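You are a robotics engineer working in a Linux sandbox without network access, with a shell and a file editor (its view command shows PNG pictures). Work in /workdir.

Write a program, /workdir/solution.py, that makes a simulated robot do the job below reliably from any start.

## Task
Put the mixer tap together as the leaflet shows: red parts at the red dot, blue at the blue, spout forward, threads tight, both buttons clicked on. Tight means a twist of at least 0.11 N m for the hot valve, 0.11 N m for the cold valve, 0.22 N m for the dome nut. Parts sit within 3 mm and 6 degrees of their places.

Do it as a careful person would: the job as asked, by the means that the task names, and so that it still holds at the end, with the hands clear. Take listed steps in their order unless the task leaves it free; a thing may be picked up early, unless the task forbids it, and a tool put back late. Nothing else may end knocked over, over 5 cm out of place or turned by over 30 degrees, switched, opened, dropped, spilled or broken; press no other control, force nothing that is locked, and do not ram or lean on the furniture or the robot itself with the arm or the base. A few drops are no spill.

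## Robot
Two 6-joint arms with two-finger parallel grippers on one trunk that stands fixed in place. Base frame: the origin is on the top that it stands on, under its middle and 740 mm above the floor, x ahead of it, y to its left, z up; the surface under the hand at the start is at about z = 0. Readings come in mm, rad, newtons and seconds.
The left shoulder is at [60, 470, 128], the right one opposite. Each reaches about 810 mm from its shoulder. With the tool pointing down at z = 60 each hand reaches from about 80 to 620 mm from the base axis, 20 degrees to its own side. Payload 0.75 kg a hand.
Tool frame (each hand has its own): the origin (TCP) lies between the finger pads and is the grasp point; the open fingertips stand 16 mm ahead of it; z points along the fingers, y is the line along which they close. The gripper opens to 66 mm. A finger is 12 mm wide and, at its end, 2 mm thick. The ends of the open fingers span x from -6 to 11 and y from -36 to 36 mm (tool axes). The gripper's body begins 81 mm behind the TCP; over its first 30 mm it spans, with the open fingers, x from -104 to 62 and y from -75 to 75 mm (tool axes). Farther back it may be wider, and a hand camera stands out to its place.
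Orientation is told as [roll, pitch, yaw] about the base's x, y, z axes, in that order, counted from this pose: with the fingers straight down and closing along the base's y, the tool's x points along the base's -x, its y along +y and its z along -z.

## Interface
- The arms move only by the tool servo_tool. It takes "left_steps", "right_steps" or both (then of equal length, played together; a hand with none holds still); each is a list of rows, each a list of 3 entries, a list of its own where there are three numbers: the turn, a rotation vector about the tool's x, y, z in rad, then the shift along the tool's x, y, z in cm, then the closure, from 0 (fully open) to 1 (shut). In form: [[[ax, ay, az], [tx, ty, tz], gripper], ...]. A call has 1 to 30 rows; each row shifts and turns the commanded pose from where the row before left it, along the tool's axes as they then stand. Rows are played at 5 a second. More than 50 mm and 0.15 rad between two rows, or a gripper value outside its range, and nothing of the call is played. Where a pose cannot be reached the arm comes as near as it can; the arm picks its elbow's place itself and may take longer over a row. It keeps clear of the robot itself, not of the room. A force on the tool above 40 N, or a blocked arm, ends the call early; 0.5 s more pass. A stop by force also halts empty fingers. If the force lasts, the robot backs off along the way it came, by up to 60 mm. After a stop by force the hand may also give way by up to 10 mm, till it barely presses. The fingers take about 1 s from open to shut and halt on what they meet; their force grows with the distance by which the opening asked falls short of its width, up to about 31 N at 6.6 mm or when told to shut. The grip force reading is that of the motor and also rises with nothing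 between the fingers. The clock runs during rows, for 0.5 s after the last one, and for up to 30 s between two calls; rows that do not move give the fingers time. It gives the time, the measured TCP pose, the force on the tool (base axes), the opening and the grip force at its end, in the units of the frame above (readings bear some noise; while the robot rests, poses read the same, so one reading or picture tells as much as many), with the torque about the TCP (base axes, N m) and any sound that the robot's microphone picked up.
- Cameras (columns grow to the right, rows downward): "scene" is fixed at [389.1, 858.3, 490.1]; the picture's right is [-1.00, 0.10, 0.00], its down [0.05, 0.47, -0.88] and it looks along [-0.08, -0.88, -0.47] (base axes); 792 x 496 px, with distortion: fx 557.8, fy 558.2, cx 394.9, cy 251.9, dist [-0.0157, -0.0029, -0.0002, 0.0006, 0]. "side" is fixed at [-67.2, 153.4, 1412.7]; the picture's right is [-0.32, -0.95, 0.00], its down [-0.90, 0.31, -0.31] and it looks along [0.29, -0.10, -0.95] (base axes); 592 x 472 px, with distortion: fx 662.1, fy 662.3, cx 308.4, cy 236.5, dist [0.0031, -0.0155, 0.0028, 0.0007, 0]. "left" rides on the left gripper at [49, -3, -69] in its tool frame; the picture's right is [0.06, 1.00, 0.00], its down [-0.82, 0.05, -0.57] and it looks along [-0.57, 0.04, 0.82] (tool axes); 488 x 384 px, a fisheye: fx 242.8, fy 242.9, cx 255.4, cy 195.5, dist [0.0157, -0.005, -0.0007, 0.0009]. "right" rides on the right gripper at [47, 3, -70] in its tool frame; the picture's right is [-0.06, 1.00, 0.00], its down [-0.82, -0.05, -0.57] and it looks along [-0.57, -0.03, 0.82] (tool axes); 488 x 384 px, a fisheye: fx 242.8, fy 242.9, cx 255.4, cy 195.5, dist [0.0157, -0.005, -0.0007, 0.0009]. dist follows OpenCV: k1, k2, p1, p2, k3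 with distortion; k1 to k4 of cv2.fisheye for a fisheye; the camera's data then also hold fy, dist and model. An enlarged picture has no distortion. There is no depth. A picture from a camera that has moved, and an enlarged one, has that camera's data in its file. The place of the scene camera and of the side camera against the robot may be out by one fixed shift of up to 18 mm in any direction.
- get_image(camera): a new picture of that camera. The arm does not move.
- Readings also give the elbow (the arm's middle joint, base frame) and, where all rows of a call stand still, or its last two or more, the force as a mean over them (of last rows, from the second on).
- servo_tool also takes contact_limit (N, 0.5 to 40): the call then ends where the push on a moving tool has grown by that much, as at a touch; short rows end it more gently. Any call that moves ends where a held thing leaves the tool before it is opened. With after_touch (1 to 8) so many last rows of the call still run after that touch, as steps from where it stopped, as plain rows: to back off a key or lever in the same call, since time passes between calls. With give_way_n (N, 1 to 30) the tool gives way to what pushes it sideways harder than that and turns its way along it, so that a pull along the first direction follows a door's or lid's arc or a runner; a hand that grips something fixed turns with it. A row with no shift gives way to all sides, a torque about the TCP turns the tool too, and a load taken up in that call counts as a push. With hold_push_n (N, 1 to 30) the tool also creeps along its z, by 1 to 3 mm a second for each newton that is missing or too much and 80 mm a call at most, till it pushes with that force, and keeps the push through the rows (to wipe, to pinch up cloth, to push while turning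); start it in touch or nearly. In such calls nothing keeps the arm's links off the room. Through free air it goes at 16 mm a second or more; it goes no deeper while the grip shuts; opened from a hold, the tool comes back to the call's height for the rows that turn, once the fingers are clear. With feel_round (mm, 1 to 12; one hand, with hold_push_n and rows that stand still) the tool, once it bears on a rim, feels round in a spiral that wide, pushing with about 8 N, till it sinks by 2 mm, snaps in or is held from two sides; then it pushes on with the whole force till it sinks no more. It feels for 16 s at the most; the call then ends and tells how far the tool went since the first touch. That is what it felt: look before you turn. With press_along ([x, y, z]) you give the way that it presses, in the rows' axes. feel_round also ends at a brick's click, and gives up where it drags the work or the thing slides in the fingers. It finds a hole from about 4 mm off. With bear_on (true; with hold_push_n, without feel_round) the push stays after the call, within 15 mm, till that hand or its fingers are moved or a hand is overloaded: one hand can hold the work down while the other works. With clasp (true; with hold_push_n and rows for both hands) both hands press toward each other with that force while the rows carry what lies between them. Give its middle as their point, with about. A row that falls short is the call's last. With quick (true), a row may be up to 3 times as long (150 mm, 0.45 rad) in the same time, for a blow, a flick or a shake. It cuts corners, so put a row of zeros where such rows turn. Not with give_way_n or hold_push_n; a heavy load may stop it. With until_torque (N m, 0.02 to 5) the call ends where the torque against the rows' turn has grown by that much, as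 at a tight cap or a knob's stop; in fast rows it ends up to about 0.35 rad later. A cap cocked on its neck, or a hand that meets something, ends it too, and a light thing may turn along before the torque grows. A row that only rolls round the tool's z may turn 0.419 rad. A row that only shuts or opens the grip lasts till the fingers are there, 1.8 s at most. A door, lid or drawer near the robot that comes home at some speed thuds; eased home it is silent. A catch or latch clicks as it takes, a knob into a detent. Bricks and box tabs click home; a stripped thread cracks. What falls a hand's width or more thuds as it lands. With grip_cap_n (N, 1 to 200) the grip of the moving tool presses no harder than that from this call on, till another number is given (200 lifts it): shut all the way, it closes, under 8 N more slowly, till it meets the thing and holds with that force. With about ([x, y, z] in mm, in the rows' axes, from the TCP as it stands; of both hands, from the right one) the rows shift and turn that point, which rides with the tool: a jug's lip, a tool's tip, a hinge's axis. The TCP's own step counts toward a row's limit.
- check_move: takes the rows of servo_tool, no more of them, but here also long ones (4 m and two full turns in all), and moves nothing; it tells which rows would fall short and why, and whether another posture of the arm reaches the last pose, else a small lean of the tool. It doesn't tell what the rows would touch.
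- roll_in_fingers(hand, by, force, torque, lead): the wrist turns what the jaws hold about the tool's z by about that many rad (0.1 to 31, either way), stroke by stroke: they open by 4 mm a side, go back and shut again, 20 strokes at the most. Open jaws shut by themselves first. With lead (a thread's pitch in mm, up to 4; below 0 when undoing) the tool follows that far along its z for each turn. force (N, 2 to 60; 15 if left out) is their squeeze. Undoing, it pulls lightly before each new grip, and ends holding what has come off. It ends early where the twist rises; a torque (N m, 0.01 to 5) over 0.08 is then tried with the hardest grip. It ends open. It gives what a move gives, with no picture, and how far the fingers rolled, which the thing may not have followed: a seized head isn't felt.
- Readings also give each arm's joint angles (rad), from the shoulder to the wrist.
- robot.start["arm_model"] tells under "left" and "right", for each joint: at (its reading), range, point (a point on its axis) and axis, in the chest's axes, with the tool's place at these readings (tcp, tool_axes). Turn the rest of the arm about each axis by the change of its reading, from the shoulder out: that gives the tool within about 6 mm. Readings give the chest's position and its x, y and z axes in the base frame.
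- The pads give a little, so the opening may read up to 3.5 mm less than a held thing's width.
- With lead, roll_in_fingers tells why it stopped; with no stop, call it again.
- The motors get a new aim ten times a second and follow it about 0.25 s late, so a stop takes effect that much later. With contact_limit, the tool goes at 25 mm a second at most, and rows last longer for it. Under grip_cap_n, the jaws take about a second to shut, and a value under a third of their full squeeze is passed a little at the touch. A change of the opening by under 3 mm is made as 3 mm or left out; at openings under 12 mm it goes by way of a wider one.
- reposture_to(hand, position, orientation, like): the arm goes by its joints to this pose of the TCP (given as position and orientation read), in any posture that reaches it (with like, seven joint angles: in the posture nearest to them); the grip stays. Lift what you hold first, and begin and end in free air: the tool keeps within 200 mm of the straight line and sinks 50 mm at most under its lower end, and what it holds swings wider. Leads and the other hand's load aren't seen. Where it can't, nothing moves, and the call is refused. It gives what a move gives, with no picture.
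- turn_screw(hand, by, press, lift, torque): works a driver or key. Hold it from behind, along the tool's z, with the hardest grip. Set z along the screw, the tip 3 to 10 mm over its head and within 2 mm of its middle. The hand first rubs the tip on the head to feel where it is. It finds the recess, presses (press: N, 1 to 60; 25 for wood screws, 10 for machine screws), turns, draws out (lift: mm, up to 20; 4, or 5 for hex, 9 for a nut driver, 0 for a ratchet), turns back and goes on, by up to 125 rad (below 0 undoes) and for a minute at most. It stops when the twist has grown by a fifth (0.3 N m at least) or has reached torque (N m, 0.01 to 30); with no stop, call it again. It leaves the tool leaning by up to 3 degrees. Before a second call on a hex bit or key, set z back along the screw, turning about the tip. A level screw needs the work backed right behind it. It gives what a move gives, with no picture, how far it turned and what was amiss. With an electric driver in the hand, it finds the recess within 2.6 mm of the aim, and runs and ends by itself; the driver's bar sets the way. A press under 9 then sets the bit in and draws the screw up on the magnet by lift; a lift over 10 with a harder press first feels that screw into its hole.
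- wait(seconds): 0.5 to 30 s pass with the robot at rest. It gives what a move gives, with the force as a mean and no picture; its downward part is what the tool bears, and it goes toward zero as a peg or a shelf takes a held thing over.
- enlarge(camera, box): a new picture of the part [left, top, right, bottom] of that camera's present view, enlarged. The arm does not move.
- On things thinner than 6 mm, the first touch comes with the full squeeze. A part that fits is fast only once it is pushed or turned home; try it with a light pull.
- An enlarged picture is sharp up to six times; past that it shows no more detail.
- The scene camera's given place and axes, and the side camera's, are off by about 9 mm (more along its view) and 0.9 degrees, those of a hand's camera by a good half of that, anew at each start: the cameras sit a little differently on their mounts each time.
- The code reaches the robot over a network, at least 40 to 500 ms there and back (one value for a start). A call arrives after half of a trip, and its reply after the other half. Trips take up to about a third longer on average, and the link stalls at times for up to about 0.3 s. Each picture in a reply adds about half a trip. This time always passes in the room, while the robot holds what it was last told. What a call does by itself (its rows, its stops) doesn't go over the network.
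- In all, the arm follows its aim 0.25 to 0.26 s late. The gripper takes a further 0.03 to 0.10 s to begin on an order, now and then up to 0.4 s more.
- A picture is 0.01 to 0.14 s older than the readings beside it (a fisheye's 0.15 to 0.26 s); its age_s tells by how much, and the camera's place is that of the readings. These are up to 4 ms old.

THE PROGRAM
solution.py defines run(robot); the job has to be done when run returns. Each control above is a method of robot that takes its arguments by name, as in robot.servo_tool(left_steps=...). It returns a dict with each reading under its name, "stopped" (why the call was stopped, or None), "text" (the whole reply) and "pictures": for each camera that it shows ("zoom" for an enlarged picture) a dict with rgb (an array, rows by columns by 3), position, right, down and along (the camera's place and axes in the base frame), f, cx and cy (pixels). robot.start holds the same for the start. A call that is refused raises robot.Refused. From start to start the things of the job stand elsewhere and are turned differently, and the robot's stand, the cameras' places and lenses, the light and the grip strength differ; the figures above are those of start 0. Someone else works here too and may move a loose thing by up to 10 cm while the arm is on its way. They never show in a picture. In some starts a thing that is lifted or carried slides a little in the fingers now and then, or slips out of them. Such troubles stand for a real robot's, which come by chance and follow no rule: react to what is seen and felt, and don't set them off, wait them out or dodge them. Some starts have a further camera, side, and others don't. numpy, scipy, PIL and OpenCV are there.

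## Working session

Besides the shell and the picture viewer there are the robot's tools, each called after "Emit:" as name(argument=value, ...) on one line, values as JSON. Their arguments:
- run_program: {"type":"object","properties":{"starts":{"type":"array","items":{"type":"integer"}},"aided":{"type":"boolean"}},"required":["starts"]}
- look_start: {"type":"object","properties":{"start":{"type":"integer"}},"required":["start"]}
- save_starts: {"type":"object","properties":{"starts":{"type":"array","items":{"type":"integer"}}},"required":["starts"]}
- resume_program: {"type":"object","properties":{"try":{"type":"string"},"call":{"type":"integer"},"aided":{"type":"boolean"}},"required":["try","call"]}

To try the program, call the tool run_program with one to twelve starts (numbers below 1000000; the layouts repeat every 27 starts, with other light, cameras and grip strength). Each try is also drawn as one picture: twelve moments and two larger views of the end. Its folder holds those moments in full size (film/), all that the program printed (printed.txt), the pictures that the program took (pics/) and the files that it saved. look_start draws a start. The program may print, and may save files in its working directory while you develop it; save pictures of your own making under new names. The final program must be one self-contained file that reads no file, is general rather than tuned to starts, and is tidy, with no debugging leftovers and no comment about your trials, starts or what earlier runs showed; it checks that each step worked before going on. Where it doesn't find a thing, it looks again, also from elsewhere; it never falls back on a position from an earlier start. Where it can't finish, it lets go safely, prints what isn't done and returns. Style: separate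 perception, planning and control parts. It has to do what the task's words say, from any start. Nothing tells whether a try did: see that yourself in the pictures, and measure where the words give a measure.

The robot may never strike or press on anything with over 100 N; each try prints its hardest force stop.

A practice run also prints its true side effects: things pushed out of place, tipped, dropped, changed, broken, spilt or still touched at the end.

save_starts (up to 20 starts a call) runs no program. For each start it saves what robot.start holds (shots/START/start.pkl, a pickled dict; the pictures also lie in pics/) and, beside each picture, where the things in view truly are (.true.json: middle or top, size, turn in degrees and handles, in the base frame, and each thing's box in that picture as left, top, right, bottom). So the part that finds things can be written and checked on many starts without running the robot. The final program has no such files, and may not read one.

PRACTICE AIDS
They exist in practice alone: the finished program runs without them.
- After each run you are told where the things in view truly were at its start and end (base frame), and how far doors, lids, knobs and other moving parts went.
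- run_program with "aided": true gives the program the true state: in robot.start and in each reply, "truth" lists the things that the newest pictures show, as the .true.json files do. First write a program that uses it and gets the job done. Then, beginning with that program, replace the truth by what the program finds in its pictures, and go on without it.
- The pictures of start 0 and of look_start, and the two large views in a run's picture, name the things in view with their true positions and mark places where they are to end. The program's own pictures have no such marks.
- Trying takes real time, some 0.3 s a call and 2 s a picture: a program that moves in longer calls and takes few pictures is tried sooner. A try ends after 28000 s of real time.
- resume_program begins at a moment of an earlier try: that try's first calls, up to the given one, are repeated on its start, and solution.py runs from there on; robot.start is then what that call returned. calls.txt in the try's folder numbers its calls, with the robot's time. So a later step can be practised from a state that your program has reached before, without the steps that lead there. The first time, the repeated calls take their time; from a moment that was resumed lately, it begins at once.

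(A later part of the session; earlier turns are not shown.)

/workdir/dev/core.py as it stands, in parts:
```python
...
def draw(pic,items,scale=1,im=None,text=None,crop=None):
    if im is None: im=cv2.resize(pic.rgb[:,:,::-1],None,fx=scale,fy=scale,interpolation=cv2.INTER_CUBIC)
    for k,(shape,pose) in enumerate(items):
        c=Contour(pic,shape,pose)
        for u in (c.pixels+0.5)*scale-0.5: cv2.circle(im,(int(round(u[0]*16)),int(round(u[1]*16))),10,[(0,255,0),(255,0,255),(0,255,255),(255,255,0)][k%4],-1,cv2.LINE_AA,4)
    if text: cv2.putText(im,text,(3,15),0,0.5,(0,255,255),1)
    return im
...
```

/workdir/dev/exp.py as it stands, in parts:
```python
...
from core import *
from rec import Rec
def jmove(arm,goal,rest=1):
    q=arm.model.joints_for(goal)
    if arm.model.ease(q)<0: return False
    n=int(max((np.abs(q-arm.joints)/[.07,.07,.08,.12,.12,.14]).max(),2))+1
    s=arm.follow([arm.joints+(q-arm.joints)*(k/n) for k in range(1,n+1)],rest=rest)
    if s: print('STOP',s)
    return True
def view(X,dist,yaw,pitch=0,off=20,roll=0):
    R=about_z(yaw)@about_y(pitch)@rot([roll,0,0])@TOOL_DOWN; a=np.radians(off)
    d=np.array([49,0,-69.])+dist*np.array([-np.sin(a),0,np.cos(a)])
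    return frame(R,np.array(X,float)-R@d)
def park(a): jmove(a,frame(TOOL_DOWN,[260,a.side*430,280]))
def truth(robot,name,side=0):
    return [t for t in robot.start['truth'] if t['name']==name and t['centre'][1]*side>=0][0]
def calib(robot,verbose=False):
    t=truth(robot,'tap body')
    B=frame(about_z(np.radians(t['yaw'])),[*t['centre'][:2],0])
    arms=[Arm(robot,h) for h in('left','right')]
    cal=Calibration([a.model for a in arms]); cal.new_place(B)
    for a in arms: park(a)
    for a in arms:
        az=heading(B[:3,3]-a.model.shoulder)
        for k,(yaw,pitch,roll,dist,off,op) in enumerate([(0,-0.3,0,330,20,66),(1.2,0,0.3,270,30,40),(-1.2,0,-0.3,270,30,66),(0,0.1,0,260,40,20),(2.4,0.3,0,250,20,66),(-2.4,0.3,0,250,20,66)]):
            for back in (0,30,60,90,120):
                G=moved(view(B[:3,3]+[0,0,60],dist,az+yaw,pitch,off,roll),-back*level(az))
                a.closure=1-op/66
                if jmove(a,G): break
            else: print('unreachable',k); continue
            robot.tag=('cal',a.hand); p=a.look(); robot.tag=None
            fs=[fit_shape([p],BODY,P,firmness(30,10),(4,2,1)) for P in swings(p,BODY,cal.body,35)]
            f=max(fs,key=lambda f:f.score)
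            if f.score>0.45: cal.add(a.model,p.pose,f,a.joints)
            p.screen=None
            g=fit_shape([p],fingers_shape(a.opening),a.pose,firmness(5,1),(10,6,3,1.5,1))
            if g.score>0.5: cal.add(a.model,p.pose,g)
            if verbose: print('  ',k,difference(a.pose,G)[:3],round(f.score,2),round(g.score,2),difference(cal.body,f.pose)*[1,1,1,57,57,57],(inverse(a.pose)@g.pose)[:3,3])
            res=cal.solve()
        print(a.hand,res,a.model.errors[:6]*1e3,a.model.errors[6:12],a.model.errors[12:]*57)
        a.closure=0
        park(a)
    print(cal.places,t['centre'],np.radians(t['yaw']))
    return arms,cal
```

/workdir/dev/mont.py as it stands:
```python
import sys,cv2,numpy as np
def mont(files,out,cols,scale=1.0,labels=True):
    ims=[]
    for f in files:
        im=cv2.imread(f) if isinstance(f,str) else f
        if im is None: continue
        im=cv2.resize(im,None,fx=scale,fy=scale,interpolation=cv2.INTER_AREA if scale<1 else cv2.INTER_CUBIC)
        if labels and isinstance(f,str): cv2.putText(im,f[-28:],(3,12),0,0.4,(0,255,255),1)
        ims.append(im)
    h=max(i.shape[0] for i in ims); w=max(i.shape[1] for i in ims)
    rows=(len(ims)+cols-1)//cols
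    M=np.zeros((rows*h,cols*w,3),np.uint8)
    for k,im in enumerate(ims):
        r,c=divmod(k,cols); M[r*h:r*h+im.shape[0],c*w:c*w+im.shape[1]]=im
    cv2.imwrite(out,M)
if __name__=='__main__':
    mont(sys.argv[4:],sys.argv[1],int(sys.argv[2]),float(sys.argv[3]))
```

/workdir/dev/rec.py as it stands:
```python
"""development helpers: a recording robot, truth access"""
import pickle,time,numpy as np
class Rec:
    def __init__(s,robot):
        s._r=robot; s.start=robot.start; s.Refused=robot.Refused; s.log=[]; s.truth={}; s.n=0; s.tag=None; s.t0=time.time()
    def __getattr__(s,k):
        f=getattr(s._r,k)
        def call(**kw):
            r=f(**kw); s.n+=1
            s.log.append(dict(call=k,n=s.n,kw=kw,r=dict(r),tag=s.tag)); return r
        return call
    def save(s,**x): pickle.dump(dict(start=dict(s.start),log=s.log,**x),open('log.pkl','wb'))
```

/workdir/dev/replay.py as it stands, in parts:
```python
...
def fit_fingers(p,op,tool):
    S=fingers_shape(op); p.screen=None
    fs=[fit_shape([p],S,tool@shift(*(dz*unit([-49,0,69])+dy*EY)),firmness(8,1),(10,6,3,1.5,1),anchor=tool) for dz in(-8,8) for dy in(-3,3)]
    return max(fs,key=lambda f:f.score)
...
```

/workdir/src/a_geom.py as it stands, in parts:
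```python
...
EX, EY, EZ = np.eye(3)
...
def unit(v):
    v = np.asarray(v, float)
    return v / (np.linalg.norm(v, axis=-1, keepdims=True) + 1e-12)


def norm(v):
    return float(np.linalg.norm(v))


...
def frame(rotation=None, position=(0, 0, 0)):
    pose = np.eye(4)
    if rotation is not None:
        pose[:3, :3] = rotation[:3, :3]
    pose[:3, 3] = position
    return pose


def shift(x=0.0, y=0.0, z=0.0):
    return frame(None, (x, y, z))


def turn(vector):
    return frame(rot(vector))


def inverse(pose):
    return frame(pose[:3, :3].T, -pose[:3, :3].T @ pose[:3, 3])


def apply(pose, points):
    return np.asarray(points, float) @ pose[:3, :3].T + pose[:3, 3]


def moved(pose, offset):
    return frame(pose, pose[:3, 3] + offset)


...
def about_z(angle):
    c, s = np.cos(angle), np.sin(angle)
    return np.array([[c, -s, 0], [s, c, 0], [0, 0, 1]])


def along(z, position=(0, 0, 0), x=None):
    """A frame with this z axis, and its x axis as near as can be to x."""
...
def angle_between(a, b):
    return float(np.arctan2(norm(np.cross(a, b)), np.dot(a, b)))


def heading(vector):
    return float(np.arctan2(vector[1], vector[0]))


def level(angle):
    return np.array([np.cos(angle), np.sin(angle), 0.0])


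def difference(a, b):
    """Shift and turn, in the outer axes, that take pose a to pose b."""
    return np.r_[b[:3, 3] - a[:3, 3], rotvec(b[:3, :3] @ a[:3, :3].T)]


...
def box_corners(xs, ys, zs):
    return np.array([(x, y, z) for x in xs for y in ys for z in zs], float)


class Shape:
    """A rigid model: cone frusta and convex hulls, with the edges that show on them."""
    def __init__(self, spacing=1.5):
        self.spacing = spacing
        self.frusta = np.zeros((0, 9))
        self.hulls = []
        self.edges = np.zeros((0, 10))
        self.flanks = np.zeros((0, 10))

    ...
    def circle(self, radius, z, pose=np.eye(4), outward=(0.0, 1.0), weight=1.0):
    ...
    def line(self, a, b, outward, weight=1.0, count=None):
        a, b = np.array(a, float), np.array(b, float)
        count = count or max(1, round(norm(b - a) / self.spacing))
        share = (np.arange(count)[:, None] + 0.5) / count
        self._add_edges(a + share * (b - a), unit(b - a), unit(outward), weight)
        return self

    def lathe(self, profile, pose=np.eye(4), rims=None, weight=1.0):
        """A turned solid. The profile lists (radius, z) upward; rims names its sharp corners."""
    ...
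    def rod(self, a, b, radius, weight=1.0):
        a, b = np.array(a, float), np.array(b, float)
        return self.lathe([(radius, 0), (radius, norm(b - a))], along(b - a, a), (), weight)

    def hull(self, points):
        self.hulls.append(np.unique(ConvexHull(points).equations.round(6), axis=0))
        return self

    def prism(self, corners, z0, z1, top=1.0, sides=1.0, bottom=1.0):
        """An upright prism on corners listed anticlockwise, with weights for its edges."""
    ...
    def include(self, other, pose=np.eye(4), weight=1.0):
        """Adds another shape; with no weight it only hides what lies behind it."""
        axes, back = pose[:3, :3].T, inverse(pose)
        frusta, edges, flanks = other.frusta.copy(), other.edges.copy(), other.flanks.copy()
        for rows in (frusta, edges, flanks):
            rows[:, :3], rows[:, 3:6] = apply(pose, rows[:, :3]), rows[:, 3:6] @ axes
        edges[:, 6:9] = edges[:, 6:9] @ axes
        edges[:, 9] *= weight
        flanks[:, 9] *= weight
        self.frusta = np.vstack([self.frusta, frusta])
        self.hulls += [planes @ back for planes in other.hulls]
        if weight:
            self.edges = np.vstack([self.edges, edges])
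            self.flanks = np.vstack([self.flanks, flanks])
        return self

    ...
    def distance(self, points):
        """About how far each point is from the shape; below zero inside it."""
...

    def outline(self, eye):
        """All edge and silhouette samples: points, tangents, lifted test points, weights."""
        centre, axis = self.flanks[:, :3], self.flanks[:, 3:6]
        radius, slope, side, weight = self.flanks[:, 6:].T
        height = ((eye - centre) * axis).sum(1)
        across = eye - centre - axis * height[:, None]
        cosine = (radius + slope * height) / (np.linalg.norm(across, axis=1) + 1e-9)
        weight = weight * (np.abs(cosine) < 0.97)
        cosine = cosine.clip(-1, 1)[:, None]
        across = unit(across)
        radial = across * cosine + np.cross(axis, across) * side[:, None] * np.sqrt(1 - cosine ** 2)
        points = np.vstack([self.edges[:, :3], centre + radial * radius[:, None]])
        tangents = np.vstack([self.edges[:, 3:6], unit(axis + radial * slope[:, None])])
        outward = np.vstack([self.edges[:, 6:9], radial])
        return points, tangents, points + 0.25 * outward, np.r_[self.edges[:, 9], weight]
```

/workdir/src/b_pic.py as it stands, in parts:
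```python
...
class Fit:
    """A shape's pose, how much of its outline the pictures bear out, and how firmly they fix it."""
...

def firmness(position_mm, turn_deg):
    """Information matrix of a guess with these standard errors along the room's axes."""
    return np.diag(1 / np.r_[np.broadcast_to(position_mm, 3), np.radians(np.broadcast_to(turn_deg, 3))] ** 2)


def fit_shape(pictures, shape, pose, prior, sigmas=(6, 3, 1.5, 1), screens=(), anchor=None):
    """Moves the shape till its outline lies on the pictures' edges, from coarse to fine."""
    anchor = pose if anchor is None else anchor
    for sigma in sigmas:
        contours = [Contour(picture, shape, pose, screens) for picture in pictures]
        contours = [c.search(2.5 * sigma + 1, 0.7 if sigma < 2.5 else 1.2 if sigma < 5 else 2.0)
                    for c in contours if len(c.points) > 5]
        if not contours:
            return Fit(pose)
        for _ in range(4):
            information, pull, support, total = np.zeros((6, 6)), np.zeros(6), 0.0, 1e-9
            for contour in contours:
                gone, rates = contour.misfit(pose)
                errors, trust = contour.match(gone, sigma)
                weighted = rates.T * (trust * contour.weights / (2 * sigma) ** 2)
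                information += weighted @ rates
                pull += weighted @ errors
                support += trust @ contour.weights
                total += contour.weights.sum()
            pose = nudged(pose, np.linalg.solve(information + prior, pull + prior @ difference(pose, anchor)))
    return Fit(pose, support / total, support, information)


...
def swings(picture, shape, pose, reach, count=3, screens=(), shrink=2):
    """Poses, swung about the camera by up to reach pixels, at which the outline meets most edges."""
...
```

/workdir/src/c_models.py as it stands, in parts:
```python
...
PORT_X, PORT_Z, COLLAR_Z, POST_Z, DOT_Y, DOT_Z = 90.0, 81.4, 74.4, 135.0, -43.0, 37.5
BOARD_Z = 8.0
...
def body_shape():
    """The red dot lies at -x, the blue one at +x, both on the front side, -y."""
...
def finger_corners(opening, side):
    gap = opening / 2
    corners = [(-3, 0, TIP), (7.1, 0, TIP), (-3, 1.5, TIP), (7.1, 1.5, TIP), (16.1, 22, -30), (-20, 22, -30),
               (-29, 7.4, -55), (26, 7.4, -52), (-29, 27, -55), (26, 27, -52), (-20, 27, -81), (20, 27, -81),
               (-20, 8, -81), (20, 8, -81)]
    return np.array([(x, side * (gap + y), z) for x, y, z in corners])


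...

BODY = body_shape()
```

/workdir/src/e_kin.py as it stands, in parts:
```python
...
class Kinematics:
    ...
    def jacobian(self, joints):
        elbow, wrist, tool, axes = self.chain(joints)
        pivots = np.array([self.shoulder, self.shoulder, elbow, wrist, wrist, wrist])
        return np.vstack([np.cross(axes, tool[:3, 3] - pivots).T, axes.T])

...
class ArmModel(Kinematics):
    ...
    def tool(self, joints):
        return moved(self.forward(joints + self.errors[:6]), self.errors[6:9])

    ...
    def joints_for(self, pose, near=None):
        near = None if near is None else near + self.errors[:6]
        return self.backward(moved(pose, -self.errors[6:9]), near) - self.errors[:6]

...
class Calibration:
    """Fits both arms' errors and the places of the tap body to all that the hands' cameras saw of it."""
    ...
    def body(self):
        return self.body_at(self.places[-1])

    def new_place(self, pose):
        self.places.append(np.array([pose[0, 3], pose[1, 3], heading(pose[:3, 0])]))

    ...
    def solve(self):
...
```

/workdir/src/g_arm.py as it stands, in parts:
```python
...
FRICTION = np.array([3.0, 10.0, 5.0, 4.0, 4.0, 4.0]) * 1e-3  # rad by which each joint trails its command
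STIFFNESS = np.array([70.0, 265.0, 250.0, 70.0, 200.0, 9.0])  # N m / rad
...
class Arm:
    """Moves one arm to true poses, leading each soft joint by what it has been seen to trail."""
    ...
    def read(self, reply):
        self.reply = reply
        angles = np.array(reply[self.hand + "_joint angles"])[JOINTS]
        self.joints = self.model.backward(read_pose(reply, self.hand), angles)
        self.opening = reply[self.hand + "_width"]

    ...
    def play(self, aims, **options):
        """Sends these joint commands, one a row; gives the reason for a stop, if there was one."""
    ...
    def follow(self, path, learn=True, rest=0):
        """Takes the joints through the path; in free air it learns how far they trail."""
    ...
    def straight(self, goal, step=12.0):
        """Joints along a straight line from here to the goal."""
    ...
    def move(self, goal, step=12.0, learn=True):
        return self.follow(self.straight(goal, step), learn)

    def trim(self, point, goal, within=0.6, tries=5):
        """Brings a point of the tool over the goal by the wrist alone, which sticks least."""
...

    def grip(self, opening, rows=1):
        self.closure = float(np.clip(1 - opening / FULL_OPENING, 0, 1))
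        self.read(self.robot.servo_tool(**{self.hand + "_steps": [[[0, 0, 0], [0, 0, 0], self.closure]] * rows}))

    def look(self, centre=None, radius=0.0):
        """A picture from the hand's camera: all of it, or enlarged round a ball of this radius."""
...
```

View /workdir/tmp/a.png

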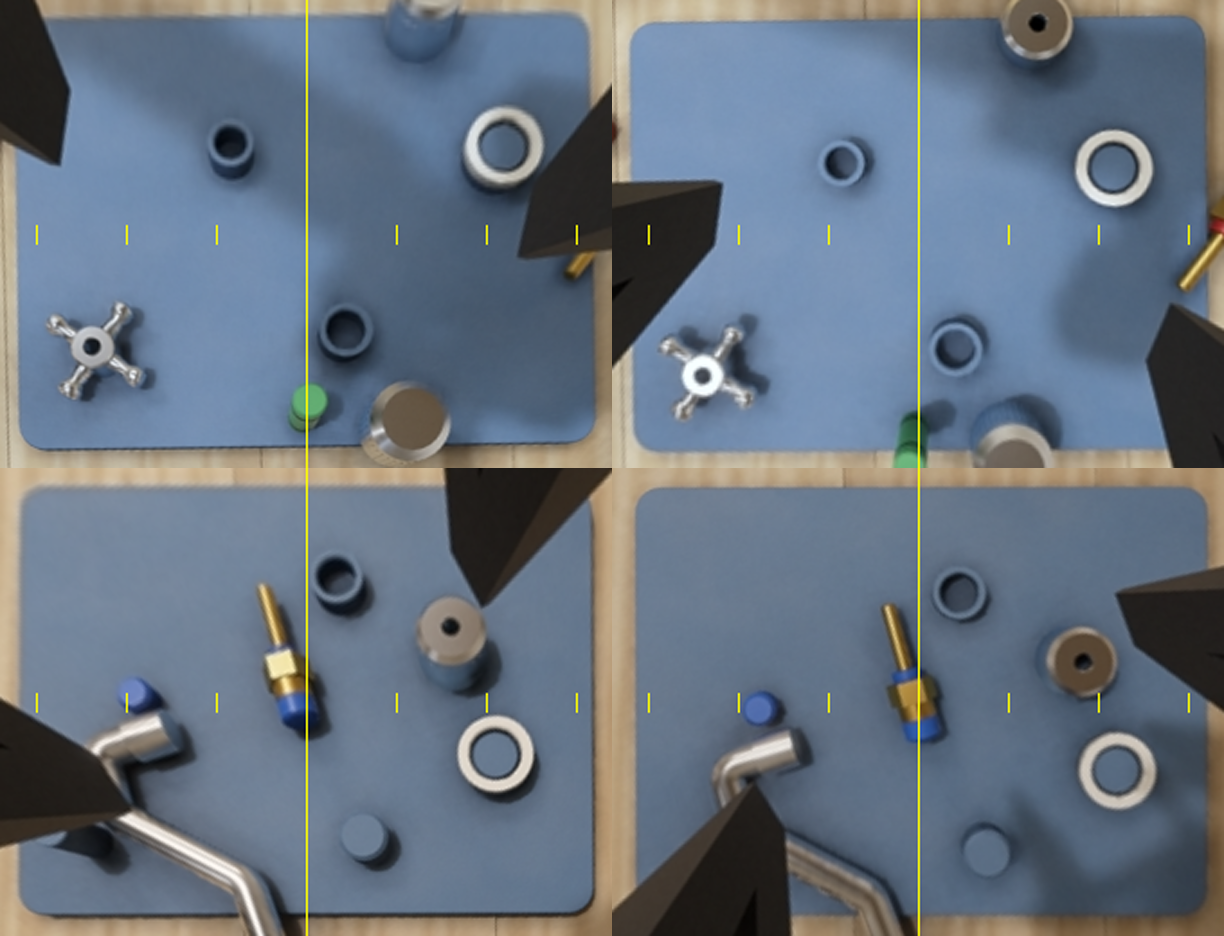

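```bash
cd /workdir; python - <<'E'
s=open('src/a_geom.py').read()
s=s.replace("""        self.hulls = []
""","""        self.hulls = []
        self.corners = np.zeros((0, 3))
""")
s=s.replace("""        self.hulls.append(np.unique(ConvexHull(points).equations.round(6), axis=0))
""","""        self.hulls.append(np.unique(ConvexHull(points).equations.round(6), axis=0))
        self.corners = np.vstack([self.corners, points])
""")
s=s.replace("""        if weight:
            self.edges""","""        self.corners = np.vstack([self.corners, apply(pose, other.corners)])
        if weight:
            self.edges""")
s=s.replace('''    def outline(self, eye):''','''    def cloud(self, spacing=5.0):
        """Points all over the round surfaces and along the edges."""
        points = [self.corners, self.edges[::max(1, int(spacing / self.spacing)), :3]]
        for row in self.frusta:
            length, r0, r1 = row[6:]
            angles = np.linspace(0, 2 * np.pi, max(6, int(2 * np.pi * max(r0, r1) / spacing)), endpoint=False)
            ring, base = np.column_stack([np.cos(angles), np.sin(angles), 0 * angles]), along(row[3:6], row[:3])
            for share in np.linspace(0, 1, int(length / spacing / 1.5) + 2):
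                points.append(apply(base, ring * (r0 + share * (r1 - r0)) + EZ * share * length))
        points = np.vstack(points)
        return points[np.unique((points / spacing * 2).round(), axis=0, return_index=True)[1]]

    def outline(self, eye):''')
open('src/a_geom.py','w').write(s)
s=open('src/b_pic.py').read()
s=s.replace('''def firmness(position_mm, turn_deg):
    """Information matrix of a guess with these standard errors along the room's axes."""
    return np.diag(1 / np.r_[np.broadcast_to(position_mm, 3), np.radians(np.broadcast_to(turn_deg, 3))] ** 2)
''','''def firmness(position_mm, turn_deg, axes=np.eye(3)):
    """Information matrix of a guess with these standard errors along the given axes."""
    both = np.kron(np.eye(2), axes[:3, :3])
    return both / np.r_[np.broadcast_to(position_mm, 3), np.radians(np.broadcast_to(turn_deg, 3))] ** 2 @ both.T
''')
s=s.replace("return Fit(pose, support / total, support, information)","return Fit(pose, float(support / total), float(support), information)")
open('src/b_pic.py','w').write(s)
s=open('src/c_models.py').read()
s=s.replace("BODY = body_shape()\n",'''def hand_shape(opening):
    """All of the hand that could touch something."""
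    shape = Shape()
    for side in (-1, 1):
        corners = finger_corners(opening, side)
        shape.hull(corners[:8]).hull(corners[4:])
    shape.hull(box_corners((-22, 22), (-78, 78), (-112, -81)))
    shape.hull(box_corners((20, 63), (-20, 20), (-112, -73)))
    shape.hull(box_corners((-120, -20), (-24, 24), (-145, -91)))
    return shape.hull(box_corners((-35, 35), (-35, 35), (-230, -112)))


def board_shape(side):
    """The mat on the robot's left (side 1) or right, with its cups and pegs; x runs away from the robot."""
    shape = Shape(6.0).hull(box_corners((-160, 160), (-120, 120), (0, BOARD_Z - 0.3)))
    for sign in (-1, 1):
        shape.line((-148, sign * 120, BOARD_Z), (148, sign * 120, BOARD_Z), (0, sign, 1))
        shape.line((sign * 160, -108, BOARD_Z), (sign * 160, 108, BOARD_Z), (sign, 0, 1))
    for x, y, radius, top in FIXTURES[side]:
        shape.include(Shape(3.0).lathe([(radius, BOARD_Z), (radius, top)], rims=[1]), shift(x, y))
    return shape


def capped(profile, groove=None, hole=None):
    shape = Shape(1.0).lathe(profile)
    if groove:
        shape.circle(np.interp(groove, *np.transpose(profile)[::-1]), groove, outward=(1, 0), weight=0.6)
    if hole:
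        shape.circle(hole, profile[-1][1], weight=1.5)
    return shape


def valve_shape():
    shape = Shape(1.0).lathe([(8.3, 0), (9.7, 1.2), (9.7, 11), (9.7, 19.8)], rims=[0, 1, 2])
    shape.prism([level(np.pi / 6 + k * np.pi / 3)[:2] * 12.7 for k in range(6)], 19.8, 31.8)
    return shape.lathe([(7.9, 31.8), (7.9, 37.8)]).lathe([(3.95, 37.8), (3.95, 73), (3, 74)], rims=[0, 2])


def check_valve_shape():
    shape = Shape(1.0).lathe([(6.8, 0), (8, 1.2), (8, 45.9), (7, 47)], weight=0.7)
    for z in (6.0, 8.3, 36.5, 38.9):
        shape.circle(8.15, z, outward=(1, 0))
    return shape


def handle_shape():
    shape = capped([(11, 0), (11, 19), (10, 20)], hole=4.5)
    arm = [(4.7, 10.5), (3.4, 19), (5.45, 22.8), (5.45, 27), (2, 29.5)]
    for k in range(4):
        shape.lathe(arm, along(level(k * np.pi / 2), (0, 0, 12)), rims=())
    return shape


def spout_shape():
    """The sleeve stands on the origin and the spout points along x."""
    shape = Shape(1.5).lathe([(20, 0), (20, 38)]).circle(14.2, 38).circle(15, 0, outward=(0, -1))
    bends = [(20, 0, 18), (58, 0, 18), (116, 0, 77), (147, 0, 77)]
    for a, b in zip(bends, bends[1:]):
        shape.rod(a, b, 8.2)
    return shape.rod((150, 0, 74), (150, 0, 56), 8.2).lathe([(10.5, 35), (10.5, 56)], shift(150))


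class Kind:
    """A sort of part. It looks the same after a turn of 360 / folds degrees; no folds means that it is round."""

    def __init__(self, name, shape, folds=0):
        self.name, self.shape, self.folds = name, shape, folds
        self.cloud = shape.cloud(4.0)
        self.centre = (self.cloud.min(0) + self.cloud.max(0)) / 2 * [folds == 1, 0, 1]
        self.height = self.cloud[:, 2].max()
        self.size = np.linalg.norm(self.cloud - self.centre, axis=1).max()


FIXTURES = {1: [(20, -60, 14.5, 20), (-43, 40, 12.5, 20), (105, 36, 17, 16)],
            -1: [(20, 60, 14.5, 20), (35, -80, 13, 20), (-115, -80, 9, 42), (105, -36, 17, 16)]}
BODY = body_shape()
BOARDS = {side: board_shape(side) for side in FIXTURES}
VALVE = Kind("valve", valve_shape(), 6)
CHECK_VALVE = Kind("check valve", check_valve_shape())
RING = Kind("ring", capped([(20, 0), (20, 4.6)], hole=13.9).circle(14.5, 0, outward=(0, -1)))
SPOUT = Kind("spout", spout_shape(), 1)
NUT = Kind("nut", capped([(20.05, 0), (20.05, 29), (15, 34)], 26.3))
SHROUD = Kind("shroud", capped([(19, 0), (18.05, 24), (15, 27)], 19.4, 4.6))
HANDLE = Kind("handle", handle_shape(), 4)
BUTTON = Kind("button", capped([(9, 0), (9, 10.9), (7, 12.9)], 6.0))
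''')
open('src/c_models.py','w').write(s)
E
cat > src/f_plan.py <<'E'
# ======================================================================================
# Planning: the scene, paths and grasps
# ======================================================================================


class Part:
    """One part of the tap: where it goes on the body, and where it was last seen."""

    def __init__(self, name, kind, x, z, entry, colour=None):
        self.name, self.kind, self.colour = name, kind, colour
        self.seat = frame(about_z(-np.pi / 2), (x, 0, z))
        self.entry = entry  # how far above its seat it first meets what it goes into or over
        self.pose = None
        self.mounted = False


def parts_in_order():
    taps = (("hot", -PORT_X, "red"), ("cold", PORT_X, "blue"))
    return [*(Part(f"{name} valve", VALVE, x, 61.6, 19.8, colour) for name, x, colour in taps),
            Part("check valve", CHECK_VALVE, 0, 95.0, 40.0, "green"),
            Part("lower glide ring", RING, 0, 74.4, 60.6),
            Part("spout", SPOUT, 0, 79.4, 55.6),
            Part("upper glide ring", RING, 0, 117.4, 17.6),
            Part("dome nut", NUT, 0, 122.4, 12.6),
            *(Part(f"{name} shroud", SHROUD, x, 81.4, 54.2) for name, x, _ in taps),
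            *(Part(f"{name} handle", HANDLE, x, 108.4, 27.2) for name, x, _ in taps),
            *(Part(f"{name} button", BUTTON, x, 128.4, 7.2, colour) for name, x, colour in taps)]


class Obstacles:
    """Things that a hand has to keep clear of."""

    def __init__(self, placed):
        self.items = []
        for shape, cloud, pose in placed:
            points = apply(pose, cloud)
            self.items.append((shape, inverse(pose), points, points.min(0), points.max(0)))

    def clearance(self, shape, points, pose, enough=25.0, table=True):
        """The gap round a shape, which has these points on it, at this pose."""
        points, back = apply(pose, points), inverse(pose)
        low, high = points.min(0) - enough, points.max(0) + enough
        gap = min(enough, low[2] + enough) if table else enough
        for other, to_other, cloud, least, most in self.items:
            if (least > high).any() or (most < low).any():
                continue
            near = cloud[((cloud > low) & (cloud < high)).all(1)]
            if len(near):
                gap = min(gap, shape.distance(apply(back, near)).min())
            near = points[((points > least - enough) & (points < most + enough)).all(1)]
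            if len(near):
                gap = min(gap, other.distance(apply(to_other, near)).min())
        return gap


class Scene:
    """What is known of the things on the table."""

    def __init__(self, models):
        self.calibration = Calibration(models)
        self.parts = parts_in_order()
        self.body = None
        self.boards = {}
        self.clouds = {shape: shape.cloud() for shape in (BODY, *BOARDS.values())}
        robot = Shape().lathe([(55, 0), (55, 60), (35, 60), (35, 130)])
        for model in models:
            robot.lathe([(105, 0), (105, 22), (65, 22), (65, 175)], shift(*model.shoulder[:2]))
        self.robot = (robot, robot.cloud(15.0), np.eye(4))

    def seat(self, part):
        return self.body @ part.seat

    def tap(self, without=None):
        """The body with the parts that are on it."""
        shape = Shape().include(BODY)
        for part in self.parts:
            if part.mounted and part is not without:
                shape.include(part.kind.shape, part.seat, 0.3)
        return shape

    def obstacles(self, *without):
        placed = [self.robot] + [(BOARDS[side], self.clouds[BOARDS[side]], pose) for side, pose in self.boards.items()]
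        if self.body is not None and BODY not in without:
            placed.append((BODY, self.clouds[BODY], self.body))
        for part in self.parts:
            if part.pose is not None and part not in without:
                placed.append((part.kind.shape, part.kind.cloud, self.seat(part) if part.mounted else part.pose))
        return Obstacles(placed)


@lru_cache(None)
def hand_at(opening):
    shape = hand_shape(opening)
    return shape, shape.corners


def loaded_hand(opening, load=None):
    """The hand's shape and points, with the part and its pose in the tool's frame if it holds one."""
    shape, points = hand_at(round(opening))
    if load is None:
        return shape, points
    kind, pose = load[0].kind, load[1]
    return (Shape().include(shape, weight=0).include(kind.shape, pose, 0),
            np.vstack([points, apply(pose, kind.cloud[::3])]))


ROW_LIMITS = np.array([0.07, 0.07, 0.09, 0.11, 0.11, 0.13])  # rad a row


def timed(corners, pace=1.0):
    """Rows of joint angles through these corners, starting and ending gently."""
    corners = np.array(corners)
    lengths = np.r_[0, np.cumsum(np.linalg.norm(np.diff(corners, axis=0) / ROW_LIMITS, axis=1) + 1e-6)]
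    count = int(lengths[-1] / pace) + 3
    speeds = np.minimum(np.minimum(np.arange(count) + 0.6, count - 0.6 - np.arange(count)) / 2, 1)
    gone = np.cumsum(speeds) / speeds.sum() * lengths[-1]
    return np.column_stack([np.interp(gone, lengths, column) for column in corners.T])


def raised(model, joints, z):
    """Joints that hold the tool at least this high, drawn in as far as its reach asks."""
    pose = model.tool(joints)
    if pose[2, 3] >= z:
        return joints
    inward = unit((model.shoulder - pose[:3, 3]) * [1, 1, 0])
    for drawn in range(0, 200, 10):
        higher = model.joints_for(moved(pose, EZ * (z - pose[2, 3]) + inward * drawn), joints)
        if higher[2] + model.errors[2] - model.crook > 0.3:
            break
    return higher.clip(model.limits[:, 0] + 0.03, model.limits[:, 1] - 0.03)


def plan_path(model, start, goal, obstacles, hand, margin=18.0):
    """The lowest way from one set of joints to another that keeps the margin, or else the roomiest."""
    ends = [obstacles.clearance(*hand, model.tool(joints), margin) for joints in (start, goal)]
    places = np.array([model.tool(joints)[:3, 3] for joints in (start, goal)])
    best = None
    for z in (0, *np.arange(places[:, 2].min() + 35, 340, 35)):
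        corners = [start, raised(model, start, z), raised(model, goal, z), goal]
        spare = 0.0
        for joints in timed(corners, 0.6):
            pose = model.tool(joints)
            wanted = min(margin, (np.array(ends) - 2 + 0.2 * np.linalg.norm(places - pose[:3, 3], axis=1)).min())
            spare = min(spare, obstacles.clearance(*hand, pose, margin) - wanted)
            if best is not None and spare < best[0]:
                break
        if best is None or spare > best[0]:
            best = (spare, corners)
        if spare >= 0:
            break
    return best[1]


def strain(model, pose):
    """How awkward this pose is for the arm; None where it cannot take it."""
    joints = model.joints_for(pose)
    ease = model.ease(joints)
    return None if ease < 0 else 6 * max(0.0, 0.35 - ease) + 0.15 * joints[5] ** 2 + 0.1 * joints[3] ** 2
E
sed -i '1i from functools import lru_cache\n' src/a_geom.py
python - <<'E'
import sys; sys.path.insert(0,'dev')
import time; t=time.time()
from core import *
print(time.time()-t,[(k.name,len(k.cloud),k.centre,k.size) for k in (VALVE,SPOUT,HANDLE,RING)],len(BODY.cloud()))
E
```

```text
0.23856139183044434 [('valve', 264, array([ 0.,  0., 37.]), np.float64(37.919520039156616)), ('spout', 861, array([70.25,  0.  , 42.6 ]), np.float64(99.79891031469056)), ('handle', 327, array([ 0.,  0., 10.]), np.float64(29.769951293178888)), ('ring', 140, array([0. , 0. , 2.3]), np.float64(20.131815616083912))] 674
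```

```bash
cd /workdir; cat >> src/f_plan.py <<'E'


# For each kind: its width in the fingers, the heights of the fingertips in a grip from the top (best first),
# and the height at which it is taken from the side.
GRIPS = {VALVE: (25.4, (23,), 26), CHECK_VALVE: (16, (33,), 36), RING: (40, (-1.5, 1.0), 2.3),
         SPOUT: (40, (13, 20), 28), NUT: (40, (12, 18), 20), SHROUD: (38, (9, 14), 16),
         HANDLE: (24, (8,), 12), BUTTON: (18, (3.5, 6), 7.5)}
LEANS = np.radians([30, 45, 60, 75, 90, 120, 135])
PAD = 1.5  # the middle of the fingertips lies this far along the tool's x


class Grasp:
    """The tool's pose in a part's frame, and how far the fingers open for it."""

    def __init__(self, height, azimuth, lean, bite, width, cost=0.0, x=0.0, pad=PAD):
        self.pose = (shift(x, 0, height) @ turn(EZ * azimuth) @ turn(EY * lean) @ frame(TOOL_DOWN)
                     @ shift(-pad, 0, bite - TIP))
        self.lean, self.width, self.cost = lean, width, cost
        self.opening = min(width + 16, FULL_OPENING)


def top_grasps(kind, pad=PAD):
    width, heights, _ = GRIPS[kind]
    azimuths = {VALVE: np.arange(30, 360, 60), HANDLE: np.arange(45, 360, 90), SPOUT: (0, 180)}
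    return [Grasp(height, azimuth, 0.0, 0.0, width, 0.8 * rank, pad=pad) for rank, height in enumerate(heights)
            for azimuth in np.radians(azimuths.get(kind, np.arange(0, 360, 15)))]


def side_grasps(kind, pose):
    """Grips across a part that lies, with the fingers closing level and leaning along its axis."""
    width, _, height = GRIPS[kind]
    up = heading(pose[2, :3])
    bite = min(0.25 * width, 6.0)
    return [Grasp(height, up + np.pi * (sign < 0), sign * lean, bite, width, 0.5 * (sign < 0) + (lean - 0.7) ** 2)
            for lean in LEANS for sign in (1, -1)]


def backed(pose, distance):
    return pose @ shift(z=-distance)


def plan_pick(model, obstacles, pose, grasps, standoff=45.0):
    """The grasps that can be made on a part at this pose, with their costs, the best first."""
    options = []
    for grasp in grasps:
        tool = pose @ grasp.pose
        strains = [strain(model, tool), strain(model, backed(tool, standoff)), strain(model, moved(tool, EZ * 30))]
        if None in strains or tool[2, 2] > -0.4:
            continue
        hand = loaded_hand(grasp.opening)
        gap = min(obstacles.clearance(*hand, backed(tool, back), 10) + 0.05 * back for back in (0, 15, 30, standoff))
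        if gap > 0.5:
            options.append((grasp.cost + max(strains) + 6 / (gap + 1), grasp))
    return sorted(options, key=lambda option: option[0])


def symmetric(kind, pose, folds=None):
    """All poses that put a part in the same place as this one."""
    count = (kind.folds if folds is None else folds) or 24
    return [pose @ turn(EZ * 2 * np.pi * k / count) for k in range(count)]


def plan_put(model, obstacles, held, width, poses, rise):
    """The best of the poses to lower a part to from this height and let it go, as (cost, pose)."""
    options = []
    for pose in poses:
        tool = pose @ inverse(held)
        above = moved(tool, EZ * rise)
        strains = [strain(model, tool), strain(model, above), strain(model, backed(tool, 30))]
        if None in strains:
            continue
        hand = loaded_hand(min(width + 10, FULL_OPENING))
        gap = min(obstacles.clearance(*hand, backed(tool, 4), 14), obstacles.clearance(*hand, above, 14))
        if gap > 1.5:
            options.append((max(strains) + 10 / (gap + 1), pose))
    return min(options, key=lambda option: option[0], default=None)
E
python - <<'E'
s=open('/workdir/src/g_arm.py').read()
s=s.replace('''    def grip(self''','''    def push(self, force, point=(0, 0, 0), rows=3, at=None):
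        """Leans on what a point of the tool touches with this force, from these joints or from where it is."""
        at = self.joints if at is None else at
        rates = self.model.jacobian(at)
        rates = rates[:3] + np.cross(rates[3:].T, self.pose[:3, :3] @ point).T
        twist = rates.T @ force / 1000 / STIFFNESS
        self.way = np.sign(twist) * (np.abs(twist) > 0.004)
        goal = at + self.slack + twist + self.way * FRICTION
        return self.play([self.aim + (goal - self.aim) * (k + 1) / rows for k in range(rows)])

    def relax(self):
        """Stops leaning on anything."""
        self.push(np.zeros(3), rows=2)

    def grip(self''')
open('/workdir/src/g_arm.py','w').write(s)
s=open('/workdir/dev/exp.py').read()
s=s.replace("from rec import Rec","from rec import Rec\nfrom replay import fit_fingers")
a=s.index("def calib(")
s=s[:a]+'''NAMES={'valve':VALVE,'check valve':CHECK_VALVE,'glide ring':RING,'swivel spout':SPOUT,'dome nut':NUT,'valve shroud':SHROUD,'cross handle':HANDLE,'button':BUTTON}
def refit(p,shape,poses,prior,reach=45,sig=(8,4,2,1.5),screens=()):
    return max([fit_shape([p],shape,Q,prior,sig,screens) for X in poses for Q in ([X]+swings(p,shape,X,reach,2,screens) if reach else [X])],key=lambda f:f.support*f.score)
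def D6(a,b): return (difference(a,b)*[1,1,1,57.3,57.3,57.3]).round(1)
class X:
    def __init__(s,robot):
        s.robot=robot; s.arms={h:Arm(robot,h) for h in('left','right')}; s.scene=Scene([a.model for a in s.arms.values()]); s.P={p.name:p for p in s.scene.parts}
    def calib(s):
        robot=s.robot; t=truth(robot,'tap body'); B=frame(about_z(np.radians(t['yaw'])),[*t['centre'][:2],0]); cal=s.scene.calibration; cal.new_place(B)
        for a in s.arms.values(): park(a)
        for a in s.arms.values():
            az=heading(B[:3,3]-a.model.shoulder)
            for k,(yaw,pitch,roll,dist,off) in enumerate([(0,-0.3,0,330,20),(1.2,0,0.3,270,30),(2.4,0.3,0,250,20),(0,0.1,0,260,40),(-2.4,0.3,0,250,20)]):
                for back in (0,30,60,90,120,150):
                    if jmove(a,moved(view(B[:3,3]+[0,0,60],dist,az+yaw,pitch,off,roll),-back*level(az))): break
                else: continue
                robot.tag=('cal',a.hand); p=a.look(); robot.tag=None
                f=refit(p,BODY,[cal.body],firmness(30,10),35,(4,2,1))
                if f.score>0.45: cal.add(a.model,p.pose,f,a.joints)
                if k<2: cal.add(a.model,p.pose,fit_fingers(p,a.opening,a.pose))
                res=cal.solve()
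            park(a)
        print(res); s.scene.body=cal.body; off=cal.body[:3,3]-B[:3,3]
        for side in(1,-1):
            t=truth(robot,'drying board',side); s.scene.boards[side]=frame(about_z(np.radians(t['yaw']+90)),np.array([*t['centre'][:2],0])+off)
        for p in s.scene.parts:
            side=-1 if p.name.split()[0] in('cold','spout','upper') else 1
            n=p.name if p.kind in(VALVE,BUTTON) else [k for k,v in NAMES.items() if v is p.kind][0]
            t=truth(robot,n,side); y=np.radians(t['yaw']); c=np.array(t['centre'])+off; p.side=side; p.t=t
            R=about_z(y+np.pi/2*(p.kind is SPOUT)) if t['tilt']<45 else along(level(y),x=EZ)[:3,:3]
            p.pose=frame(R,c-R@p.kind.centre)
    def arm(s,p): return s.arms['left' if p.side>0 else 'right']
    def travel(s,a,goal,load=None,without=()):
        path=plan_path(a.model,a.joints,a.model.joints_for(goal),s.scene.obstacles(*without),loaded_hand(max(a.opening,66*(1-a.closure)),load))
        r=a.follow(timed(path,0.8 if load else 1))
        if r: print('STOP',r)
    def see(s,a,p,poses=None,reach=45,prior=None):
        c=apply(p.pose,p.kind.centre); pic=a.look(c,p.kind.size+12)
        f=refit(pic,p.kind.shape,poses or [p.pose],firmness(6,8) if prior is None else prior,reach); print('see',p.name,round(f.score,2),D6(p.pose,f.pose)); p.pose=f.pose
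        s.shots.append(draw(pic,[(p.kind.shape,p.pose)])); return f
    def survey(s,p):
        a=s.arm(p); c=apply(p.pose,p.kind.centre); s.travel(a,view(c,200+p.kind.size,heading(c-a.model.shoulder),-0.2,25))
        s.see(a,p,[frame(about_z(k*np.pi/2),c)@frame(p.pose,p.pose[:3,3]-c) for k in range(4 if p.kind in(VALVE,SPOUT) else 1)])
    def pick(s,a,p,g,cap=200):
        a.closure=1-g.opening/66; s.travel(a,backed(p.pose@g.pose,45))
        old=p.pose; s.see(a,p,reach=20)
        if not p.kind.folds: p.pose=along(p.pose[:3,2],p.pose[:3,3],old[:3,0])
        T=p.pose@g.pose; a.move(backed(T,18)); a.trim(EZ*18,T[:3,3],0.8,3); a.move(T,8,learn=False); print('at grasp',D6(a.pose,T))
        a.grip(0); print('closed',a.opening,a.reply[a.hand+'_grip_force'],D6(a.pose,T)); s.held=inverse(a.pose)@p.pose
        a.move(moved(a.pose,EZ*35),10)
    def inhand(s,a,p,pic=None):
        G=a.pose@s.held; pic=pic or a.look(apply(G,p.kind.centre if p.kind is not SPOUT else EZ*19),min(p.kind.size,40)+8)
        f=refit(pic,p.kind.shape,[G],firmness((3,1,3),(2,8,4),a.pose),25); new=inverse(a.pose)@f.pose; print('held',round(f.score,2),D6(s.held,new),a.opening); s.held=new
        s.shots.append(draw(pic,[(p.kind.shape,f.pose)]))
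    def seetap(s,a,p,load=True):
        scr=[Shape().include(p.kind.shape,a.pose@s.held,0)] if load else []
        pics=[a.look(),a.look(s.scene.seat(p)[:3,3]+EZ*p.entry*0.7,55)]; tap=s.scene.tap(p)
        f=fit_shape(pics[:1],tap,s.scene.body,firmness(3,0.7),(4,2,1),scr); f=fit_shape(pics,tap,f.pose,firmness(3,0.7),(3,1.5,1),scr,s.scene.body)
        print('tap',round(f.score,2),D6(s.scene.body,f.pose),'sd',np.sqrt(np.diag(np.linalg.inv(f.information+firmness(3,0.7))))[:3]); s.scene.body=f.pose
        pics[1].screen=pics[1].screen.include(scr[0],weight=0) if scr else pics[1].screen
        s.shots.append(draw(pics[1],[(tap,f.pose)]))
    def rel(s,a,p):
        L=inverse(s.scene.seat(p))@a.pose@s.held; r=a.reply
        return f"foot {L[:3,3].round(1)} tilt {angle_between(L[:3,2],EZ)*57:.1f} F {r[a.hand+'_force']} T {r[a.hand+'_ft_torque']} w {a.opening} {r.get('sound','')}"
    def hover(s,a,p,folds=0,width=40):
        o=plan_put(a.model,s.scene.obstacles(p),s.held,width,[moved(q,EZ*min(p.entry-8,10)) for q in symmetric(p.kind,s.scene.seat(p),folds)],p.entry+15); s.spin=inverse(s.scene.seat(p))@o[1]; s.spin[:3,3]=0
        goal=lambda z:s.scene.seat(p)@shift(z=z)@s.spin@inverse(s.held); s.goal=goal
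        s.travel(a,goal(p.entry+22),(p,s.held),(p,)); s.inhand(a,p); s.seetap(a,p)
        a.move(goal(p.entry+4),8); print(s.rel(a,p)); s.seetap(a,p); a.trim(s.held[:3,3],s.scene.seat(p)[:3,3]); print('trimmed',s.rel(a,p))
    def lower(s,a,p,z):
        here=(inverse(s.scene.seat(p))@a.pose@s.held)[2,3]
        a.follow(a.straight(s.goal(z),4),learn=False); print('lower',z,s.rel(a,p))
    def release(s,a,p,width,back=45):
        a.relax(); p.pose=a.pose@s.held; a.grip(min(width+12,66)); a.move(backed(a.pose,back),10)
    def tr(s,a,name):
        return [(t['centre'],t['yaw'],t['tilt']) for t in s.robot.get_image(camera='scene')['truth'] if t['name']==name]
    def dump(s,name='state.pkl'):
        d=dict(s.__dict__); d.pop('robot'); d.pop('goal',0); d['shots']=[]
        for a in s.arms.values(): a.robot=None
        s.scene.clouds=None; ks=[p.kind for p in s.scene.parts]
        for p in s.scene.parts: p.kind=None
        pickle.dump(d,open(name,'wb'))
        s.scene.clouds={sh:sh.cloud() for sh in (BODY,*BOARDS.values())}
        for p,k in zip(s.scene.parts,ks): p.kind=k
        for a in s.arms.values(): a.robot=s.robot
        print('dumped',name,'at call',s.robot.n)
    shots=[]
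def load(robot,path):
    s=X.__new__(X); s.__dict__.update(pickle.load(open(path,'rb'))); s.robot=robot
    s.scene.clouds={sh:sh.cloud() for sh in (BODY,*BOARDS.values())}
    for p,q in zip(s.scene.parts,parts_in_order()): p.kind=q.kind; p.seat=q.seat; p.entry=q.entry
    for a in s.arms.values(): a.robot=robot
    return s
'''
open('/workdir/dev/exp.py','w').write(s)
E
cat > solution.py <<'E'
import sys; sys.path.insert(0,'/workdir/dev')
from exp import *
def run(robot):
    robot=Rec(robot); s=X(robot)
    try:
        s.calib(); p=s.P['hot valve']; a=s.arm(p); s.survey(p); s.dump('s0.pkl')
        ob=s.scene.obstacles(p); best=[]
        for c,g in plan_pick(a.model,ob,p.pose,side_grasps(VALVE,p.pose)):
            o=plan_put(a.model,ob,inverse(g.pose),g.width,[moved(q,EZ*10) for q in symmetric(VALVE,s.scene.seat(p),0)],30)
            print(round(g.lean*57),round(c,2),o and round(o[0],2))
            if o: best.append((c+o[0],g))
        g=min(best,key=lambda b:b[0])[1]
        s.pick(a,p,g); s.hover(a,p,0,25); s.dump('s1.pkl')
        for z in (15,10,5,0): s.lower(a,p,z)
        s.inhand(a,p); print(s.rel(a,p)); s.release(a,p,25); s.see(a,p); print((inverse(s.scene.seat(p))@p.pose)[:3,2:].T); s.dump('s2.pkl')
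    finally:
        robot.save(); mont(s.shots,'shots.png',4,0.7)
E
```

```text
(no output)
```

Emit:
run_program(starts=[2], aided=true)

```text
start 2: the program ran to its end; ended at 96 s after 56 calls; force stops 0; side effects: none; picture: runs/015_start2/film.png
truly, at the start (base frame, mm): tap body middle [274.0, 25.0, 68.0], turned -137.0 degrees; valve shroud middle [331.0, 452.0, 22.0], turned 38.0 degrees; cross handle middle [226.0, 278.0, 18.0], turned 28.0 degrees; glide ring middle [443.0, 384.0, 19.0], turned -90.0 degrees; valve shroud middle [344.0, -243.0, 22.0], turned -175.0 degrees; cross handle middle [193.0, -171.0, 18.0], turned -19.0 degrees; glide ring middle [427.0, -290.0, 19.0], turned -85.0 degrees; check valve middle [378.0, 262.0, 32.0], turned -59.0 degrees; swivel spout middle [290.0, -346.0, 51.0], turned -85.0 degrees; hot valve middle [330.0, 301.0, 19.0], turned 103.0 degrees; hot button middle [256.0, 434.0, 15.0], turned 32.0 degrees; cold valve middle [285.0, -234.0, 19.0], turned 145.0 degrees; cold button middle [168.0, -337.0, 15.0], turned -46.0 degrees; dome nut middle [434.0, 446.0, 25.0], turned 72.0 degrees; drying board middle [319.0, -263.0, 21.0], turned -85.0 degrees; drying board middle [338.0, 348.0, 10.0], turned -90.0 degrees
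truly, at the end (base frame, mm): tap body middle [274.0, 25.0, 68.0], turned -137.0 degrees; valve shroud middle [331.0, 452.0, 22.0], turned 38.0 degrees; cross handle middle [226.0, 278.0, 18.0], turned 28.0 degrees; glide ring middle [443.0, 384.0, 19.0], turned -90.0 degrees; valve shroud middle [344.0, -243.0, 22.0], turned -175.0 degrees; cross handle middle [193.0, -171.0, 18.0], turned -19.0 degrees; glide ring middle [427.0, -290.0, 19.0], turned -85.0 degrees; check valve middle [378.0, 262.0, 32.0], turned -59.0 degrees; swivel spout middle [290.0, -346.0, 51.0], turned -85.0 degrees; hot valve middle [340.0, 86.0, 105.0], turned 43.0 degrees; hot button middle [256.0, 434.0, 15.0], turned 32.0 degrees; cold valve middle [285.0, -234.0, 19.0], turned 145.0 degrees; cold button middle [168.0, -337.0, 15.0], turned -46.0 degrees; dome nut middle [434.0, 446.0, 25.0], turned 72.0 degrees; leaflet middle [615.0, 20.0, 133.0], turned -90.0 degrees; drying board middle [338.0, 348.0, 10.0], turned -90.0 degrees
[0.23 0.36 0.81 0.35 0.73 0.51 0.43 0.58 0.34 0.88 0.37 0.57 0.61 0.68]
see hot valve 0.84 [-20.3  72.5  -0.1   0.4  -0.7 180. ]
dumped s0.pkl at call 27
-75 2.12 1.78
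-90 2.37 2.52
90 2.55 None
75 2.58 1.5
60 2.66 1.17
119 3.64 None
-119 4.49 None
-134 5.81 None
see hot valve 0.89 [-0.8  1.2  0.2 -0.3  0.1  0.2]
at grasp [-0.7  2.1 -0.2  0.1  0.2  0.1]
closed 24.0 33.0 [-1.   1.3  0.4  0.1  0.   0.2]
held 0.85 [ 1.3 -0.   0.8  0.1  0.6 -0.1] 24.0
tap 0.68 [-3.3 -0.2 -1.9 -0.3  0.4  0.2] sd [0.22 0.22 0.24]
foot [-1.5  1.3 24.5] tilt 0.2 F [-0.1, 1.4, 1.1] T [0.04, 0.05, -0.14] w 24.0 
tap 0.69 [-0.6  0.3 -0.9  0.   0.1 -0.2] sd [0.22 0.23 0.2 ]
trimmed foot [-0.1  0.6 19.4] tilt 0.7 F [3.9, -2.1, 1.0] T [0.01, -0.01, 0.0] w 24.0 
dumped s1.pkl at call 47
lower 15 foot [ 0.6 -0.1 16. ] tilt 0.4 F [0.8, -1.0, 2.3] T [0.06, -0.13, 0.06] w 24.0 
lower 10 foot [ 0.3 -0.4  9.9] tilt 0.2 F [-5.2, 3.2, 0.2] T [-0.04, 0.1, -0.08] w 24.0 
lower 5 foot [ 0.1 -0.4  7.5] tilt 0.3 F [-0.1, 3.6, 6.4] T [0.19, 0.07, -0.14] w 24.0 
lower 0 foot [ 0.1 -0.   7.4] tilt 0.9 F [4.5, 0.3, 12.1] T [0.14, 0.09, -0.24] w 24.0 
held 0.82 [-0.4 -0.  -0.4 -0.1 -0.8  0.1] 24.0
foot [ 0.1 -0.6  7.2] tilt 0.4 F [4.5, 0.3, 12.1] T [0.14, 0.09, -0.24] w 24.0 
see hot valve 0.79 [ 1.4  1.9  1.1  0.6 -0.4 -0.1]
[[ 0.    0.01  1.  ]
 [ 0.47 -2.66  8.5 ]]
dumped s2.pkl at call 56
```

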